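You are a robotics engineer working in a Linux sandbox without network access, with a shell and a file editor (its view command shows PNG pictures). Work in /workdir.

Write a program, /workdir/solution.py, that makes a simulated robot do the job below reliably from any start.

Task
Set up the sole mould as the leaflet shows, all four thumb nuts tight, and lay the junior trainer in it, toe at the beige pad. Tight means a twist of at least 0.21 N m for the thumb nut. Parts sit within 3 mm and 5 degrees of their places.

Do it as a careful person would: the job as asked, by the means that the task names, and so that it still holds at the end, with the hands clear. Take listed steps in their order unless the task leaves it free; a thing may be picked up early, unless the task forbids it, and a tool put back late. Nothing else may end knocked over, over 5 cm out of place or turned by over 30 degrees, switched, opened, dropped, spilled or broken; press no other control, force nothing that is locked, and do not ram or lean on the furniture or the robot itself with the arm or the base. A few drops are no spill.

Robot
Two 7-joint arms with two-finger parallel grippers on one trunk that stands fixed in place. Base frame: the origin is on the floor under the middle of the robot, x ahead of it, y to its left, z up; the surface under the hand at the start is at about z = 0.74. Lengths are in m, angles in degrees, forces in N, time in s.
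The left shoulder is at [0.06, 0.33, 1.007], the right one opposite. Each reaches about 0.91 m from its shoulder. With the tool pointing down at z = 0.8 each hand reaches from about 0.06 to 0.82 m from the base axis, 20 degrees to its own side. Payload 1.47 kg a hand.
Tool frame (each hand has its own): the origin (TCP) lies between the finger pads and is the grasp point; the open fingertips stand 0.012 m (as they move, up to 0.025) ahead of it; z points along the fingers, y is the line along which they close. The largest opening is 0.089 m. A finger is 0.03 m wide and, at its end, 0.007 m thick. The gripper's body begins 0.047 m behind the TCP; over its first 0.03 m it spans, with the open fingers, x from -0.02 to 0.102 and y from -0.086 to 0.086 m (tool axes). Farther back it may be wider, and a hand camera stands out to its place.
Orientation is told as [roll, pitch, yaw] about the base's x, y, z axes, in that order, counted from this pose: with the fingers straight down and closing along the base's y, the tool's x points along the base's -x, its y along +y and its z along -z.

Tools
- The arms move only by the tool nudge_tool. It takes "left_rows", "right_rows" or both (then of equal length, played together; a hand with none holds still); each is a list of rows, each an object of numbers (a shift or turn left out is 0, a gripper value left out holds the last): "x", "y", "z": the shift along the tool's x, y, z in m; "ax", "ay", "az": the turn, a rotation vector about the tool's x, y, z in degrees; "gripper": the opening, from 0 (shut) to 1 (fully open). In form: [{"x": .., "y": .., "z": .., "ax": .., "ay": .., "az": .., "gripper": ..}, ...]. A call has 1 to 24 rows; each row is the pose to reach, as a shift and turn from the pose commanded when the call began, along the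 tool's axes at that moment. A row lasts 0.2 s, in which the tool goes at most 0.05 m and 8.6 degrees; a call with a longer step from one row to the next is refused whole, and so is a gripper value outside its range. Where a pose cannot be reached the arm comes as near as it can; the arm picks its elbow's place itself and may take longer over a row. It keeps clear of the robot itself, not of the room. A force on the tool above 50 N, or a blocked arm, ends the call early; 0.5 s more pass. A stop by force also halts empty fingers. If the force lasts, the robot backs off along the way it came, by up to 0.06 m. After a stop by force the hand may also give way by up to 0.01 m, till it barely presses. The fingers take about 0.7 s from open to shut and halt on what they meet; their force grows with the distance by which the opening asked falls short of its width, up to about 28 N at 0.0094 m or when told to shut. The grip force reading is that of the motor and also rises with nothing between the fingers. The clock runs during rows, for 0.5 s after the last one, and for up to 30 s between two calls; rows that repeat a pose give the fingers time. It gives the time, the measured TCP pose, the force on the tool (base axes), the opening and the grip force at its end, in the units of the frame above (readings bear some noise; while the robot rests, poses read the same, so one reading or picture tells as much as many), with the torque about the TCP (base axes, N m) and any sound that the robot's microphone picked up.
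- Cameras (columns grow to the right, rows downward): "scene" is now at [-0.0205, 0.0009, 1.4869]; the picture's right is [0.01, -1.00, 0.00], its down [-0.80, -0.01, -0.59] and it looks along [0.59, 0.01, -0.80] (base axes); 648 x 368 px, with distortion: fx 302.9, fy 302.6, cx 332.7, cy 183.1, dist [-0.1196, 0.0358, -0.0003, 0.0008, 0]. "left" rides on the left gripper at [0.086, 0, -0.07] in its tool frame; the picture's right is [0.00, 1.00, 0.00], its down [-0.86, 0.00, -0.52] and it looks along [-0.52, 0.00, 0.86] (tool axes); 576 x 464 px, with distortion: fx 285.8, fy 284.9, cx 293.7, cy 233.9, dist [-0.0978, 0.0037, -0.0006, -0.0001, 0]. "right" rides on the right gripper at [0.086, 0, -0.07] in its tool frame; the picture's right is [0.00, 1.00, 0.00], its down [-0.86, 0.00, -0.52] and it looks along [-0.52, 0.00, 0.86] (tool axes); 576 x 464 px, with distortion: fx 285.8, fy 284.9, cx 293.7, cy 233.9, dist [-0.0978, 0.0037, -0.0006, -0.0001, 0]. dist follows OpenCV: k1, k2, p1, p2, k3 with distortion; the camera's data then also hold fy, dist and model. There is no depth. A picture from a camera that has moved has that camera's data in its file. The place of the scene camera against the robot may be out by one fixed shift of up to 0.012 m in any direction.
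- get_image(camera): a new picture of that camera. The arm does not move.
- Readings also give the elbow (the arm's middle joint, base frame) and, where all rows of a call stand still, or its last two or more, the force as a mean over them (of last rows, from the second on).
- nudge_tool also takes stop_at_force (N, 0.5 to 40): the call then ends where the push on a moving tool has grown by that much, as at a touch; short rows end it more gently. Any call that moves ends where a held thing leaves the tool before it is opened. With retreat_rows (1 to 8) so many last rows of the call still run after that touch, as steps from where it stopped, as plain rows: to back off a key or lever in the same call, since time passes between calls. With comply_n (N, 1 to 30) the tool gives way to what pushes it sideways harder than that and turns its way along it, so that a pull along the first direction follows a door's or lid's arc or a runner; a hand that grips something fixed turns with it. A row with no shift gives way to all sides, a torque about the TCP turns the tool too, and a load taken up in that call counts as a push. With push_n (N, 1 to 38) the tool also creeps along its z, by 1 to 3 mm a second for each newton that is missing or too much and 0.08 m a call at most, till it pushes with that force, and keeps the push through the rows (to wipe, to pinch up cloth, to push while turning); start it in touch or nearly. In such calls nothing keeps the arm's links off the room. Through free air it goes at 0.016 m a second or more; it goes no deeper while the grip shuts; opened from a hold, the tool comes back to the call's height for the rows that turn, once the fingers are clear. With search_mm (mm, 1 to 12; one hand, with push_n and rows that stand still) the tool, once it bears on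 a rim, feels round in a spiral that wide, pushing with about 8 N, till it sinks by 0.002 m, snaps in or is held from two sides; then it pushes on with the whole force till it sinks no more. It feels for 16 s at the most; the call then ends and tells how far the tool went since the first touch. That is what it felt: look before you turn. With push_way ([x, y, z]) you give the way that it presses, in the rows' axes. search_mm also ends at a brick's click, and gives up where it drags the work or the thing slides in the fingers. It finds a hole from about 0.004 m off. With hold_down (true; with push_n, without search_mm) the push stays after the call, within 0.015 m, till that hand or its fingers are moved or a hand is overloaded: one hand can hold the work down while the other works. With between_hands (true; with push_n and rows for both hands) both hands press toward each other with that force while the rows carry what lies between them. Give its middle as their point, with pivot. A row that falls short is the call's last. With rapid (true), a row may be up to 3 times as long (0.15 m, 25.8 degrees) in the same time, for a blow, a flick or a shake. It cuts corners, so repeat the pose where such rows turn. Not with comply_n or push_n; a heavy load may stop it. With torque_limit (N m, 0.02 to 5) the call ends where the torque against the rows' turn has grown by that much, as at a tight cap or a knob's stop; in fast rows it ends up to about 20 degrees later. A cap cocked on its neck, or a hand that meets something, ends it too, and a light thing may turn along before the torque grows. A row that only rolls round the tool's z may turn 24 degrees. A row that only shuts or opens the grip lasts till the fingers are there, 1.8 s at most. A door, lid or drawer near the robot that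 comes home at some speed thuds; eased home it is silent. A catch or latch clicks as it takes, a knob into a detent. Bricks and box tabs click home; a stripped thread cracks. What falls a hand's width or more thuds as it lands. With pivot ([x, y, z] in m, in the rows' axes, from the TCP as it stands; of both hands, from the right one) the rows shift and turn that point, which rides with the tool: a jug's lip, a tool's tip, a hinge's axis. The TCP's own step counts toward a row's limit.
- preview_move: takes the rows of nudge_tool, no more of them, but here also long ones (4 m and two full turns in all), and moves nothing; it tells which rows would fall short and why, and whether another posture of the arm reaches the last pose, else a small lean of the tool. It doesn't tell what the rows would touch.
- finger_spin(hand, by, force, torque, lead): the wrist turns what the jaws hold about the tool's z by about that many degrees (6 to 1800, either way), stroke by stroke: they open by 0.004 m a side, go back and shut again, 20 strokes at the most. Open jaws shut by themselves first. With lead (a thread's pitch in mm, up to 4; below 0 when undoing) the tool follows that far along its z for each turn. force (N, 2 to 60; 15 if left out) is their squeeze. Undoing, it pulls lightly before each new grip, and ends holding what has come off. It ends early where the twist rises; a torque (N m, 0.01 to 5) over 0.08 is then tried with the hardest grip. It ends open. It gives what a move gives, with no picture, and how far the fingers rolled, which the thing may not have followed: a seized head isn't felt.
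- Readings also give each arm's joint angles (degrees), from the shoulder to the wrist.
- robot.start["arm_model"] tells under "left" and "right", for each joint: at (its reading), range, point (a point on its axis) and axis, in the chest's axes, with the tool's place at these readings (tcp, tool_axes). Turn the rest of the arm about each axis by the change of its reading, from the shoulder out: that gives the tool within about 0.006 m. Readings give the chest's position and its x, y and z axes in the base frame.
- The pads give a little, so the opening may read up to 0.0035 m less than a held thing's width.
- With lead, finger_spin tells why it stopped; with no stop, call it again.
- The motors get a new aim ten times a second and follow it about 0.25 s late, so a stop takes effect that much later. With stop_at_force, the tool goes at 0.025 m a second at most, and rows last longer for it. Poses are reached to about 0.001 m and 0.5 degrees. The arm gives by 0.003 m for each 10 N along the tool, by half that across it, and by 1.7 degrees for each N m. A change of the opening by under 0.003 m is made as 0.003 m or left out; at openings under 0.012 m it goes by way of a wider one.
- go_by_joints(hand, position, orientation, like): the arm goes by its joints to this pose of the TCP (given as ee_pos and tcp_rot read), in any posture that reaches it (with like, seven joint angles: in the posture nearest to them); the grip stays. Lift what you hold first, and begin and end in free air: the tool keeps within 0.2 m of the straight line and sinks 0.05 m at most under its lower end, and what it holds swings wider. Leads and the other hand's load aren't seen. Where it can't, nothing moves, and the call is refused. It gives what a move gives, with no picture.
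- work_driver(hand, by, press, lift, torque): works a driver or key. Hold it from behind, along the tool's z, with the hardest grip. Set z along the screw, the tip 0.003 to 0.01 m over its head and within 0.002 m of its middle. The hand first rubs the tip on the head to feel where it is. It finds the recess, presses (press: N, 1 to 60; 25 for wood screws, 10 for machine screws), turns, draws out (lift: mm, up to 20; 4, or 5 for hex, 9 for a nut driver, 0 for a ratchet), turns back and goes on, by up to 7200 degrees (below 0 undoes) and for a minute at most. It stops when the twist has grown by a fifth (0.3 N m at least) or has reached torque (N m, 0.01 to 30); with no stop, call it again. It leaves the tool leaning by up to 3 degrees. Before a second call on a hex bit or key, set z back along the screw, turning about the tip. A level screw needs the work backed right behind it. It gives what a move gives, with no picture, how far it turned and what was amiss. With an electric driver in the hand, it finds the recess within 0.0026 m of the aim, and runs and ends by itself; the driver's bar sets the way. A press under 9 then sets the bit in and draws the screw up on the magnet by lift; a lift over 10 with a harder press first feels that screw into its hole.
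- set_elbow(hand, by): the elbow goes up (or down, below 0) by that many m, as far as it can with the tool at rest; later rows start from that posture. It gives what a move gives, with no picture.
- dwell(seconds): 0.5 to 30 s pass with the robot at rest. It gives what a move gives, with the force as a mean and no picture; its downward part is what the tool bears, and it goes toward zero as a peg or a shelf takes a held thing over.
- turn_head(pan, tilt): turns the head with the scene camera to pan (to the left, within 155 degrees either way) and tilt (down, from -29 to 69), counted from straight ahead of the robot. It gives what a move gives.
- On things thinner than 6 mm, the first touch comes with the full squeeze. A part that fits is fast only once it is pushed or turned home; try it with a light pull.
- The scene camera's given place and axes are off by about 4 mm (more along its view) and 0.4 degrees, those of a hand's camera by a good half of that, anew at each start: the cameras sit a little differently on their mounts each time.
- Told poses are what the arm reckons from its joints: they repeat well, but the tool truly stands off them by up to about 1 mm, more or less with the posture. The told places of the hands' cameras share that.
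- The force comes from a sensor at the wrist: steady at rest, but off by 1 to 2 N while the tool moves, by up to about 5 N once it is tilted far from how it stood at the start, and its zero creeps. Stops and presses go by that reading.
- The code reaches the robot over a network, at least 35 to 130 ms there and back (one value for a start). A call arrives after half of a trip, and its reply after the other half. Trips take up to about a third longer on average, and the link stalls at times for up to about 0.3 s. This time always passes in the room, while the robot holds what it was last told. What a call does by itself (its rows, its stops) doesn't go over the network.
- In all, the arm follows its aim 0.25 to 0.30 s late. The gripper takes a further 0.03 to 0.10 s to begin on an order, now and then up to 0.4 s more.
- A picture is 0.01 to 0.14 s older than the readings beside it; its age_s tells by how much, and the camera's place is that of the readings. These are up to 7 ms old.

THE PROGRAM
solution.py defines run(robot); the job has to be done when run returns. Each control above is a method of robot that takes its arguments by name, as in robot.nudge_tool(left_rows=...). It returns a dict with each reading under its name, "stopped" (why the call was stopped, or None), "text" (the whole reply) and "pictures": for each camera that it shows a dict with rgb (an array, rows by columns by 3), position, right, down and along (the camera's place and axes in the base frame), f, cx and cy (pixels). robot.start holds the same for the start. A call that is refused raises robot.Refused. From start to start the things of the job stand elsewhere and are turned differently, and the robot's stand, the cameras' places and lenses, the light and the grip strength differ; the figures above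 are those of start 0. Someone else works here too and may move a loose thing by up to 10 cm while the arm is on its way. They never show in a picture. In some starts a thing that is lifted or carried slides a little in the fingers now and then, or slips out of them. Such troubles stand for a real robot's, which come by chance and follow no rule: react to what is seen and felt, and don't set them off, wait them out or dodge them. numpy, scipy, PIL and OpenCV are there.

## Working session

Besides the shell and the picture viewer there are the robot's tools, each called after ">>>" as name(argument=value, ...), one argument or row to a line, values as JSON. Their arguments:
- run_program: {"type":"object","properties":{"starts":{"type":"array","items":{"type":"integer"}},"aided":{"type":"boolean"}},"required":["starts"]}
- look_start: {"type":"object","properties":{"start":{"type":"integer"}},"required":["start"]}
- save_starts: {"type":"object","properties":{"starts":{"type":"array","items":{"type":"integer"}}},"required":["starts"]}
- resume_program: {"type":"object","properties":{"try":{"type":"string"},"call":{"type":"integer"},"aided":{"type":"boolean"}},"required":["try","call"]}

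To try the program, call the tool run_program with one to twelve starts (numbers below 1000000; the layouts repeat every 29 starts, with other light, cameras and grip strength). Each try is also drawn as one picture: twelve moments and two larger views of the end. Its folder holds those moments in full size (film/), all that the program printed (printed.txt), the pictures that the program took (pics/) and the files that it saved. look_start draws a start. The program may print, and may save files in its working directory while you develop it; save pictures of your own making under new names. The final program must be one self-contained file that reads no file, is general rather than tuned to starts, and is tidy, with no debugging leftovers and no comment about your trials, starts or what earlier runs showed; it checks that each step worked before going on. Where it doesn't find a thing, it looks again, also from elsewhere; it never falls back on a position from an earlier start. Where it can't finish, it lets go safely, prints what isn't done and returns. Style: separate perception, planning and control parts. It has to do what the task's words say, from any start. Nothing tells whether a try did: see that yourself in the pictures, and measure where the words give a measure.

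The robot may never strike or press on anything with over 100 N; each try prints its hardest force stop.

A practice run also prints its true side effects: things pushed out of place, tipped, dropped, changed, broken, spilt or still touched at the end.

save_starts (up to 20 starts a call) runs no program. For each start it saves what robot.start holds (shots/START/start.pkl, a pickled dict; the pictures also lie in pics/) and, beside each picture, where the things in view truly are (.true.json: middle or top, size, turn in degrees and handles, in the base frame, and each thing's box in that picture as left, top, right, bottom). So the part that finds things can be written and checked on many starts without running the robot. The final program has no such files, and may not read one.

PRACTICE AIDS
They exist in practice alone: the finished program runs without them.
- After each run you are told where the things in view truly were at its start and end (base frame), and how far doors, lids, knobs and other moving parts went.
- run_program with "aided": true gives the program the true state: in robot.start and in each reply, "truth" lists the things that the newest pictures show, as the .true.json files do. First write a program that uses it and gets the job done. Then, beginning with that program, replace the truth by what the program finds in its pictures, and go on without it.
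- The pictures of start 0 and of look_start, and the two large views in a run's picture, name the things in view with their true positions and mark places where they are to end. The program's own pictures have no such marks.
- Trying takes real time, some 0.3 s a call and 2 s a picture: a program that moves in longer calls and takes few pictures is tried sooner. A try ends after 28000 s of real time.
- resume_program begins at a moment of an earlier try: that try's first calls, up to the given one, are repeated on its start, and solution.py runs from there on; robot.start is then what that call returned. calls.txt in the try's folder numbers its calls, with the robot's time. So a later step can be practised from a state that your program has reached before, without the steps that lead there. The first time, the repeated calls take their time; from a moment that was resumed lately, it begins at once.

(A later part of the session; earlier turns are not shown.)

```bash
cd /workdir/dev; ls; wc -l parts/*; cat parts/a_geometry.py parts/b_models.py
```

```text
ba.py
build.py
colours.py
ed.py
exp1.py
exp2.py
fitbase.py
fitparts.py
fitpins.py
lg.sh
lib0.py
lib1.py
log.py
mkres.py
mont.py
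only_survey.py
orth.py
parts
refine.py
res.py
rv.py
skip.py
sol.py
t1.py
t10.py
t11.py
t12.py
t13.py
t14.py
t15.py
t16.py
t17.py
t18.py
t19.py
t2.py
t20.py
t21.py
t22.py
t23.py
t3.py
t30.py
t31.py
t32.py
t33.py
t4.py
t5.py
t6.py
t7.py
t8.py
t9.py
t_det.py
t_shoe.py
truth.py
up.py
x_nut.py
x_tr.py
  114 parts/a_geometry.py
  317 parts/b_models.py
  553 parts/c_perception.py
  103 parts/d_kin.py
  281 parts/e_planner.py
  254 parts/f_control.py
  238 parts/g_job.py
 1860 total
"""Set up the sole mould in the leaflet's order and lay the junior trainer in it.

The file has five parts: geometry, models of the things, perception, planning and control,
followed by the job itself. Poses are 4 x 4 matrices in the robot's base frame, lengths are
in metres (millimetres in the drawings of the parts) and angles in degrees.
"""
import itertools
from contextlib import suppress
from dataclasses import dataclass, field
from functools import cache, cached_property

import cv2
import numpy as np
from scipy.interpolate import CubicSpline
from scipy.spatial.transform import Rotation

# ======================================================================================
# Geometry
# ======================================================================================

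MM = 0.001
UP = np.array([0.0, 0.0, 1.0])
TABLE_Z = 0.74
HANDS = ("left", "right")
HAND_DOWN = np.diag([-1.0, 1.0, -1.0])


def turn(vector):
    """Rotation matrix of a rotation vector in degrees."""
    return Rotation.from_rotvec(np.asarray(vector, float), degrees=True).as_matrix()


def turn_vector(matrix):
    return Rotation.from_matrix(matrix[..., :3, :3]).as_rotvec(degrees=True)


def make_pose(position=(0, 0, 0), rotation=np.eye(3)):
    pose = np.eye(4)
    pose[:3, :3], pose[:3, 3] = rotation, position
    return pose


def flat_pose(x, y, z, yaw=0.0):
    return make_pose((x, y, z), turn(UP * yaw))


def inverse(pose):
    return make_pose(-pose[:3, :3].T @ pose[:3, 3], pose[:3, :3].T)


def apply(pose, points):
    return np.asarray(points) @ pose[:3, :3].T + pose[:3, 3]


def shifted(pose, shift):
    return make_pose(pose[:3, 3] + shift, pose[:3, :3])


def raised(pose, height):
    return shifted(pose, UP * height)


def yaw_of(pose):
    return np.degrees(np.arctan2(pose[1, 0], pose[0, 0]))


def tilt_of(pose):
    return np.degrees(np.arccos(np.clip(pose[2, 2], -1, 1)))


def slant_of(tool):
    """How far a tool leans about the line along which its fingers close."""
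    return np.degrees(np.arctan2(tool[2, 0], -tool[2, 2]))


def wrap(angle):
    return (angle + 180) % 360 - 180


def unit(vector):
    return vector / np.maximum(np.linalg.norm(vector, axis=-1, keepdims=True), 1e-12)


def gap(first, second):
    """Distance and angle between two poses."""
    return (np.linalg.norm(first[:3, 3] - second[:3, 3]),
            np.linalg.norm(turn_vector(inverse(first) @ second)))


def blend(first, second, share):
    """The pose that lies this share of the way from the first to the second."""
    step = inverse(first) @ second
    return first @ make_pose(step[:3, 3] * share, turn(turn_vector(step) * share))


def line(start, end, step, angle=5.0):
    """Poses on the straight way from start to end, no farther apart than the step and the angle."""
    count = int((np.array(gap(start, end)) / (step, angle)).max()) + 1
    return [blend(start, end, (k + 1) / count) for k in range(count)]


def at_height(points, z):
    return np.column_stack([points, np.full(len(points), z)])


def sample(image, pixels, interpolation=cv2.INTER_LINEAR):
    """The image's values at an array of (column, row) places; zero outside it."""
    flat = np.clip(pixels, -9, 9999).astype(np.float32).reshape(-1, 2)
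    count = len(flat)
    grid = np.vstack([flat, np.zeros((512 - count % 512, 2), np.float32)]).reshape(-1, 512, 2)
    values = cv2.remap(image, grid, None, interpolation).reshape((-1,) + image.shape[2:])
    return values[:count].reshape(pixels.shape[:-1] + image.shape[2:])


# ======================================================================================
# Models: the parts, the mould and the gripper
# ======================================================================================


def circle(x, y, radius):
    angle = np.linspace(0, 2 * np.pi, 24, endpoint=False)
    return np.column_stack([x + radius * np.cos(angle), y + radius * np.sin(angle)])


def rounded(corners, radius):
    """A polygon with its corners rounded off."""
    corners, points = np.asarray(corners, float), []
    for before, corner, after in zip(np.roll(corners, 1, 0), corners, np.roll(corners, -1, 0)):
        start, end = corner + unit(before - corner) * radius, corner + unit(after - corner) * radius
        if unit(corner - before) @ unit(after - corner) > 0.9:
            points.append(corner)
        else:
            points += [start, 0.3 * (start + end) + 0.4 * corner, end]
    return np.array(points)


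def oblong(x, y, width, length, radius=0.5):
    return rounded(np.array([(-1, -1), (1, -1), (1, 1), (-1, 1)]) * (width / 2, length / 2) + (x, y), radius)


def mirrored(half):
    """The closed outline of a symmetric shape, from its half at positive x."""
    half = np.asarray(half, float)
    return np.vstack([half, half[half[:, 0] > 0][::-1] * (-1, 1)])


def quarter(radii):
    """A smooth quarter curve from +y to +x, given by its radii at even angles."""
    angle = np.linspace(0, np.pi / 2, 19)
    radius = CubicSpline(np.linspace(0, np.pi / 2, len(radii)), radii)(angle)
    return np.column_stack([radius * np.sin(angle), radius * np.cos(angle)])


def horseshoe(bay, back_x, side_y, mouth_x):
    """Outline of an end pad or a clamp plate, with its back toward +y."""
    half = np.vstack([quarter(bay) - (0, 45), [(mouth_x, -51), (58, -51), (58, side_y), (back_x, 51)]])
    return rounded(mirrored(half), 2.8)


def sole_outline():
    side = [(29.7, -70), (29.5, -55), (29.7, -40), (30.3, -25), (31.9, -10), (33.9, 5), (35.2, 20),
            (36.1, 35), (36.3, 50), (36.1, 60)]
    heel = quarter([24.5, 24.8, 25.5, 26.6, 27.9, 29.0, 29.7]) * (1, -1) - (0, 85)
    toe = quarter([38.7, 39.9, 39.9, 38.7, 37.2, 35.8, 34.9, 34.3, 34.5, 35.1])[::-1] + (0, 70)
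    return mirrored(np.vstack([heel, side, toe]))


def oval(y, half_width, half_length, power=2.85):
    ring = circle(0, 0, 1)
    ring = np.vstack([ring, ring @ turn(UP * 7.5)[:2, :2].T])
    ring = ring[np.argsort(np.arctan2(ring[:, 1], ring[:, 0]))]
    ring /= (np.abs(ring) ** power).sum(1, keepdims=True) ** (1 / power)
    return ring * (half_width, half_length) + (0, y)


def along_outline(outline, z, spacing, hole=False):
    """Evenly spaced rows of (point, tangent) round an outline, material to the left, from mm into metres."""
    if (cv2.contourArea(outline.astype(np.float32), oriented=True) < 0) != hole:
        outline = outline[::-1]
    closed = np.vstack([outline, outline[:1]])
    length = np.r_[0, np.cumsum(np.linalg.norm(np.diff(closed, axis=0), axis=1))]
    count = max(10, int(length[-1] / spacing))
    where = (np.arange(count) + 0.5) * length[-1] / count

    def point(distance):
        return np.column_stack([np.interp(distance % length[-1], length, closed[:, k]) for k in (0, 1)])

    tangent = unit(point(where + 0.6) - point(where - 0.6))
    return np.hstack([at_height(point(where), z) * MM, at_height(tangent, 0)])


def inside_outline(outline, holes, spacing, margin):
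    """Grid points (mm) that lie at least the margin inside the outline and outside the holes."""
    def depth(polygon, point):
        return cv2.pointPolygonTest(polygon.astype(np.float32), point, True)

    xs, ys = (np.arange(-count, count + 1) * spacing for count in np.abs(outline).max(0) // spacing)
    return np.array([point for point in itertools.product(xs.tolist(), ys.tolist())
                     if depth(outline, point) >= margin and all(depth(h, point) <= -margin for h in holes)])


@dataclass(frozen=True)
class Site:
    """Where the fingers may take a thing, in mm: they close on (x, y) along the heading."""
    x: float
    y: float
    heading: float
    span: float             # the material between them is no wider than this
    low: float              # their tips stay this far above the thing's underside
    handicap: float = 0.0
    least_lean: float = 0.0     # a lean smaller than this gives no sound hold


FAR = 50.0      # distances beyond this many mm are not told apart


@dataclass(eq=False)
class Shape:
    """A kind of thing, drawn in mm with the origin under its middle and +y toward the mould's toe."""
    name: str
    colour: str
    height: float
    outline: np.ndarray                         # of the top face
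    holes: list = field(default_factory=list)
    marks: list = field(default_factory=list)   # further visible outlines, as (outline, z)
    bulk: list = None                           # what it fills, as (outline, top), if not a prism
    symmetry: int = 1                           # turns that leave it alike; 0 for a round thing
    sites: list = field(default_factory=list)
    soft: bool = False                          # squashes in the grip
    tilts: bool = False                         # may rest askew on the rails
    give: float = 0.0                           # the fingertips may bear this much on what is under it
    leeway: float = 0.45                        # how far its edges may be from the drawing
    trial_turns: tuple = (0,)                   # fine marks need a fit from several turns

    def __post_init__(self):
        self.top = self.height * MM
        self.bulk = self.bulk or [(self.outline, self.height)]
        self.radius = np.linalg.norm(self.outline, axis=1).max() * MM
        self.extent = max(np.linalg.norm(outline, axis=1).max() for outline, _ in self.bulk) * MM
        spacing = np.clip(self.radius / MM / 22, 1.5, 5.0)
        rims = [along_outline(self.outline, self.height, spacing)]
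        rims += [along_outline(hole, self.height, spacing * 0.6, hole=True) for hole in self.holes]
        self.rim_count = len(rims[0])
        self.edges = np.vstack(rims + [along_outline(mark, z, spacing * 0.6) for mark, z in self.marks])
        self.foot = along_outline(self.bulk[0][0], 0, spacing)
        self.face = at_height(inside_outline(self.outline, self.holes, 1.8 * spacing, 2.0), self.height) * MM
        self.underside = np.vstack([self.foot[:, :3], self.face * (1, 1, 0)])

    def alike(self, pose):
        """All poses in which the thing looks as it does in this one."""
        count = self.symmetry or 24
        return [pose @ flat_pose(0, 0, 0, 360 * k / count) for k in range(count)]

    def turned(self, pose, yaw):
        """The pose, turned about the middle of the top face."""
        middle = make_pose(self.face.mean(0))
        return pose @ middle @ flat_pose(0, 0, 0, yaw) @ inverse(middle)

    def edges_from(self, eye, aloft=False):
        """The edges for an eye in its own frame; a small thing in the air shows its lower rim too."""
        if not aloft or self.extent > 0.03:
            return self.edges.copy()
        facing = (unit(eye - self.foot[:, :3]) * np.cross(self.foot[:, 3:], UP)).sum(1)
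        return np.vstack([self.edges, self.foot[facing > 0.25]])

    @cached_property
    def nearness(self):
        """For each top of the bulk, a map in mm of how much nearer than FAR its outlines are."""
        half, maps = int(self.extent / MM + FAR), {}
        for outline, top in self.bulk:
            outside = maps.setdefault(top, np.ones((2 * half + 1, 2 * half + 1), np.uint8))
            cv2.fillPoly(outside, [np.round((outline + half) * 16).astype(np.int32)], 0, shift=4)
        return {top: np.maximum(FAR - cv2.distanceTransform(outside, cv2.DIST_L2, 5), 0)
                for top, outside in maps.items()}

    def room(self, points):
        """How far (mm) points in its own frame are from it; room above it counts threefold."""
        local, room = points / MM, np.full(points.shape[:-1], FAR)
        for top, nearness in self.nearness.items():
            beside = FAR - sample(nearness, local[..., :2] + len(nearness) // 2)
            room = np.minimum(room, np.maximum(beside, 3 * (local[..., 2] - top)))
        return room


class Lasted(Shape):
    """A shoe, known by the pale last in it: where the last's side is in view, the collar bounds it."""

    def edges_from(self, eye, aloft=False):
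        edges = self.edges.copy()
        rim = edges[:self.rim_count]
        side = (0.6 * np.cross(rim[:, 3:], UP) - 7 * UP) * MM
        facing = ((eye - rim[:, :3]) * np.cross(side, rim[:, 3:])).sum(1) > 0
        rim[facing, :3] += side[facing]
        return edges


def horseshoe_sites(back, low, least_lean=0):
    """From the back to the bay, or as a last resort by one of the two horns."""
    return [Site(x, back * y, heading, span, low, handicap, least_lean)
            for x, y, heading, span, handicap in ((0, 20, 90, 75, 0), (-50, -44, 0, 40, 30), (50, -44, 0, 40, 30))]


HEEL_BAY = np.array([41.0, 41.05, 41.1, 41.15, 41.1, 40.8, 40.1, 39.1, 38.0, 37.4])
TOE_BAY = np.array([40.6, 41.6, 42.05, 41.7, 41.0, 40.3, 39.9, 39.9, 40.5, 41.7])
HEEL_HOLES = [circle(x, -27, 4.8) for x in (-30, 30)]
TOE_HOLES = [circle(x, 25, 4.8) for x in (-37, 37)]
KEYHOLE = mirrored([(0, -41.3), (3.6, -40.3), (6.3, -37.6), (7.2, -34), (6.3, -30.4), (4, -28), (4, -12)])
TRAINER_SOLE = mirrored([(0, -114), (18, -110), (31, -95), (33, -70), (33, -25), (39, 15), (41, 50),
                         (36, 80), (22, 104), (0, 114)])
EYELETS = [(-15.6, 21.7), (-17.5, 23), (-19.9, 23.9), (-22.2, 25), (-24.2, 25.5)]
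TRAINER_MARKS = ([(circle(1, -71.8, 7.4), 101)]
                 + [(oblong(x, 12.3 * k - 8.7, 3.8, 10.2), 82 - 6 * k) for k, pair in enumerate(EYELETS) for x in pair]
                 + [(np.array([(x - 2.1, 46), (x + 2.1, 46), (tip, 68)]), 54) for x, tip in ((-19.9, -21.5), (20.6, 20))])

SOLE_PAD = Shape("sole pad", "brown", 10, sole_outline(), [circle(0, y, 3.6) for y in (-75, 50)],
                 sites=[Site(0, -42, 0, 80, 1.5), Site(0, -15, 0, 80, 1.5, 1), Site(0, 45, 0, 80, 1.5, 2)],
                 soft=True)
BLOCK = Shape("wall block", "steel", 24, oblong(0, 0, 22, 34, 2), [circle(0, 0, 3.4)], symmetry=2,
              sites=[Site(0, 0, 0, 40, 12), Site(0, 0, 90, 40, 12, 1), Site(0, 9, 0, 40, 12, 12)])
COVER = Shape("slotted cover", "steel", 9, oblong(0, 0, 30, 172, 3),
              [circle(0, -75, 3.6), circle(0, 75, 3.6), oblong(0, 0, 13.8, 119.8, 5)], symmetry=2,
              sites=[Site(0, y, 0, 40, 1.5, abs(y) / 12) for y in (0, -20, 20, -40, 40)] + [Site(0, 65, 0, 40, 1.5, 25)])
SIDE_PAD = Shape("yellow side pad", "yellow", 50, oblong(0, 0, 18, 132, 4),
                 [circle(0, y, 3.6) for y in (-45, 45)], symmetry=2, soft=True,
                 sites=[Site(0, y, 0, 40, 35, abs(y) / 15) for y in (0, -20, 20, -40, 40)])
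TOE_PAD = Shape("beige toe pad", "beige", 42, horseshoe(TOE_BAY, 47.3, 33, 42.7), TOE_HOLES,
                sites=horseshoe_sites(1, 24), soft=True)
HEEL_PAD = Shape("grey heel pad", "grey", 42, horseshoe(HEEL_BAY, 40, 21, 37.4) * (1, -1), HEEL_HOLES,
                 sites=horseshoe_sites(-1, 24), soft=True)
TOE_PLATE = Shape("toe clamp plate", "steel", 6, horseshoe(TOE_BAY + 2, 47.3, 33, 44.7),
                  TOE_HOLES + [oblong(0, 26, 8.8, 28, 4.3)], sites=horseshoe_sites(1, -1.2, 20), tilts=True, give=3)
HEEL_PLATE = Shape("heel clamp plate", "steel", 6, horseshoe(HEEL_BAY + 2, 40, 21, 39.4) * (1, -1),
                   HEEL_HOLES + [KEYHOLE], sites=horseshoe_sites(-1, -1.2, 20), tilts=True, give=3)
NUT = Shape("thumb nut", "brass", 18, circle(0, 0, 13.75), [circle(0, 0, 4.15)], symmetry=0,
            sites=[Site(0, 0, 0, 40, 4)])
TRAINER = Lasted("junior trainer", "last", 100.3, oval(-57.8, 17.3, 37.4) + (0.6, 0), marks=TRAINER_MARKS,
                 bulk=[(TRAINER_SOLE, 52), (oval(-25, 29, 85), 72), (oval(-52, 23, 50), 101)],
                 sites=[Site(0, -40, 0, 60, 76)], leeway=0.8, trial_turns=(0, 2, -2, 4, -4))
LEAFLET_SLOPE = 54.0

MOULD_FLOOR = 18
RACK_TOP = 28
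STUDS = [(-37, 146), (37, 146), (-30, -148), (30, -148)]
PINS = ([(0, 50, 25.5), (0, -75, 25.5)]
        + [(x, y, 33.5) for x in (-54, 54) for y in (-45, 45)]
        + [(x, y, 52.5) for x in (-81, 81) for y in (-75, 75)])
STUD_TOP = 80.5
RACKS = [oblong(x, 0, 32.2, 130.4) for x in (-81, 81)]
POCKETS = [(x, y) for x in (-81, 81) for y in (42, 0, -42)]
BOLTS = [circle(x, y, 9.4) for x in (-88, 88) for y in (-162, 162)]
MOULD = Shape("mould base", "dark", 16.5, oblong(0, 0, 209.7, 359.7),
              marks=([(rack, 26.5) for rack in RACKS] + [(bolt, 19.1) for bolt in BOLTS]
                     + [(oblong(x, y, 23.8, 36), 26.5) for x, y in POCKETS]
                     + [(circle(x, y, 1.8), z) for x, y, z in PINS]
                     + [(circle(x, y, 2.9), STUD_TOP) for x, y in STUDS]),
              bulk=([(oblong(0, 0, 210, 360), MOULD_FLOOR)] + [(rack, RACK_TOP) for rack in RACKS]
                    + [(bolt, 25) for bolt in BOLTS] + [(circle(x, y, 3), z) for x, y, z in PINS]
                    + [(circle(x, y, 4), STUD_TOP) for x, y in STUDS]))

NUT_DOWN = 65           # a tight nut's underside
THREAD_START = 73       # where a nut rests before it is turned
THREAD_PITCH = 1.25 * MM


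@dataclass(eq=False)
class Seat:
    """Where a thing belongs in the mould's frame, and how far above that its guides begin."""
    shape: Shape
    pose: np.ndarray
    entry: float = 0.0


def seats(shape, places, z, guide_top):
    return [Seat(shape, flat_pose(x * MM, y * MM, z * MM), (guide_top - z) * MM) for x, y in places]


MOULD_STEPS = [
    seats(SOLE_PAD, [(0, 0)], MOULD_FLOOR, 26),
    seats(BLOCK, POCKETS, MOULD_FLOOR, RACK_TOP),
    seats(COVER, [(-81, 0), (81, 0)], 42, 53),
    seats(SIDE_PAD, [(-54, 0), (54, 0)], MOULD_FLOOR, 34),
    seats(TOE_PAD, [(0, 121)], MOULD_FLOOR, STUD_TOP), seats(HEEL_PAD, [(0, -121)], MOULD_FLOOR, STUD_TOP),
    seats(TOE_PLATE, [(0, 121)], 60, STUD_TOP), seats(HEEL_PLATE, [(0, -121)], 59.5, STUD_TOP),
]
NUT_SEATS = seats(NUT, STUDS, THREAD_START, STUD_TOP)
TRAINER_SEATS = seats(TRAINER, [(0, 0)], 28, 68)
STOCK = {SOLE_PAD: 1, SIDE_PAD: 2, NUT: 4, TRAINER: 1, TOE_PAD: 1, HEEL_PAD: 1,
         TOE_PLATE: 1, HEEL_PLATE: 1, COVER: 2, BLOCK: 6}

FULL_OPENING = 0.0887
CAMERA_PLACE = np.array([0.086, 0.0, -0.07])
CAMERA_PITCH = 31.0


def fingertip(opening):
    """How far the fingertips stand ahead of the TCP; they swing forward as they close."""
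    return np.interp(opening / MM, [0, 8, 22, 36, 53.3, 70.7, 88.7],
                     [24.6, 25.2, 25.3, 24.7, 22.5, 18.5, 12.5]) * MM


def finger_boxes(opening):
    """Both fingers and their links as (low corner, high corner) in the tool frame."""
    inner, tip = opening / MM / 2, fingertip(opening) / MM
    boxes = np.array([[(-15, inner, tip - 18), (15, inner + 7, tip)],
                      [(-15, inner, tip - 39), (15, inner + 12, tip - 18)],
                      [(-16, inner - 2, tip - 56), (16, inner + 16, tip - 38)],
                      [(-14, inner, -60), (14, inner + 42, tip - 53)]]) * MM
    return np.vstack([boxes, np.sort(boxes * (1, -1, 1), axis=1)])


BODY_BOXES = np.array([[(-20, -55, -77), (38, 55, -50)],
                       [(-42, -60, -160), (42, 60, -72)],
                       [(62, -25, -120), (102, 25, -47)],
                       [(-55, -55, -290), (55, 55, -160)]]) * MM


@cache
def skin(opening_mm):
    """Points all over the fingers at this opening, or over the gripper's body if it is None."""
    boxes, spacing = (BODY_BOXES, 9 * MM) if opening_mm is None else (finger_boxes(opening_mm * MM), 4 * MM)
    points = []
    for low, high in boxes:
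        grid = np.stack(np.meshgrid(*(np.linspace(a, b, int((b - a) / spacing) + 2) for a, b in zip(low, high))), -1)
        points.append(grid[((grid == low) | (grid == high)).any(-1)])
    return np.vstack(points)


def gripper_points(opening):
    return np.vstack([skin(round(min(opening, FULL_OPENING) / MM)), skin(None)])
```

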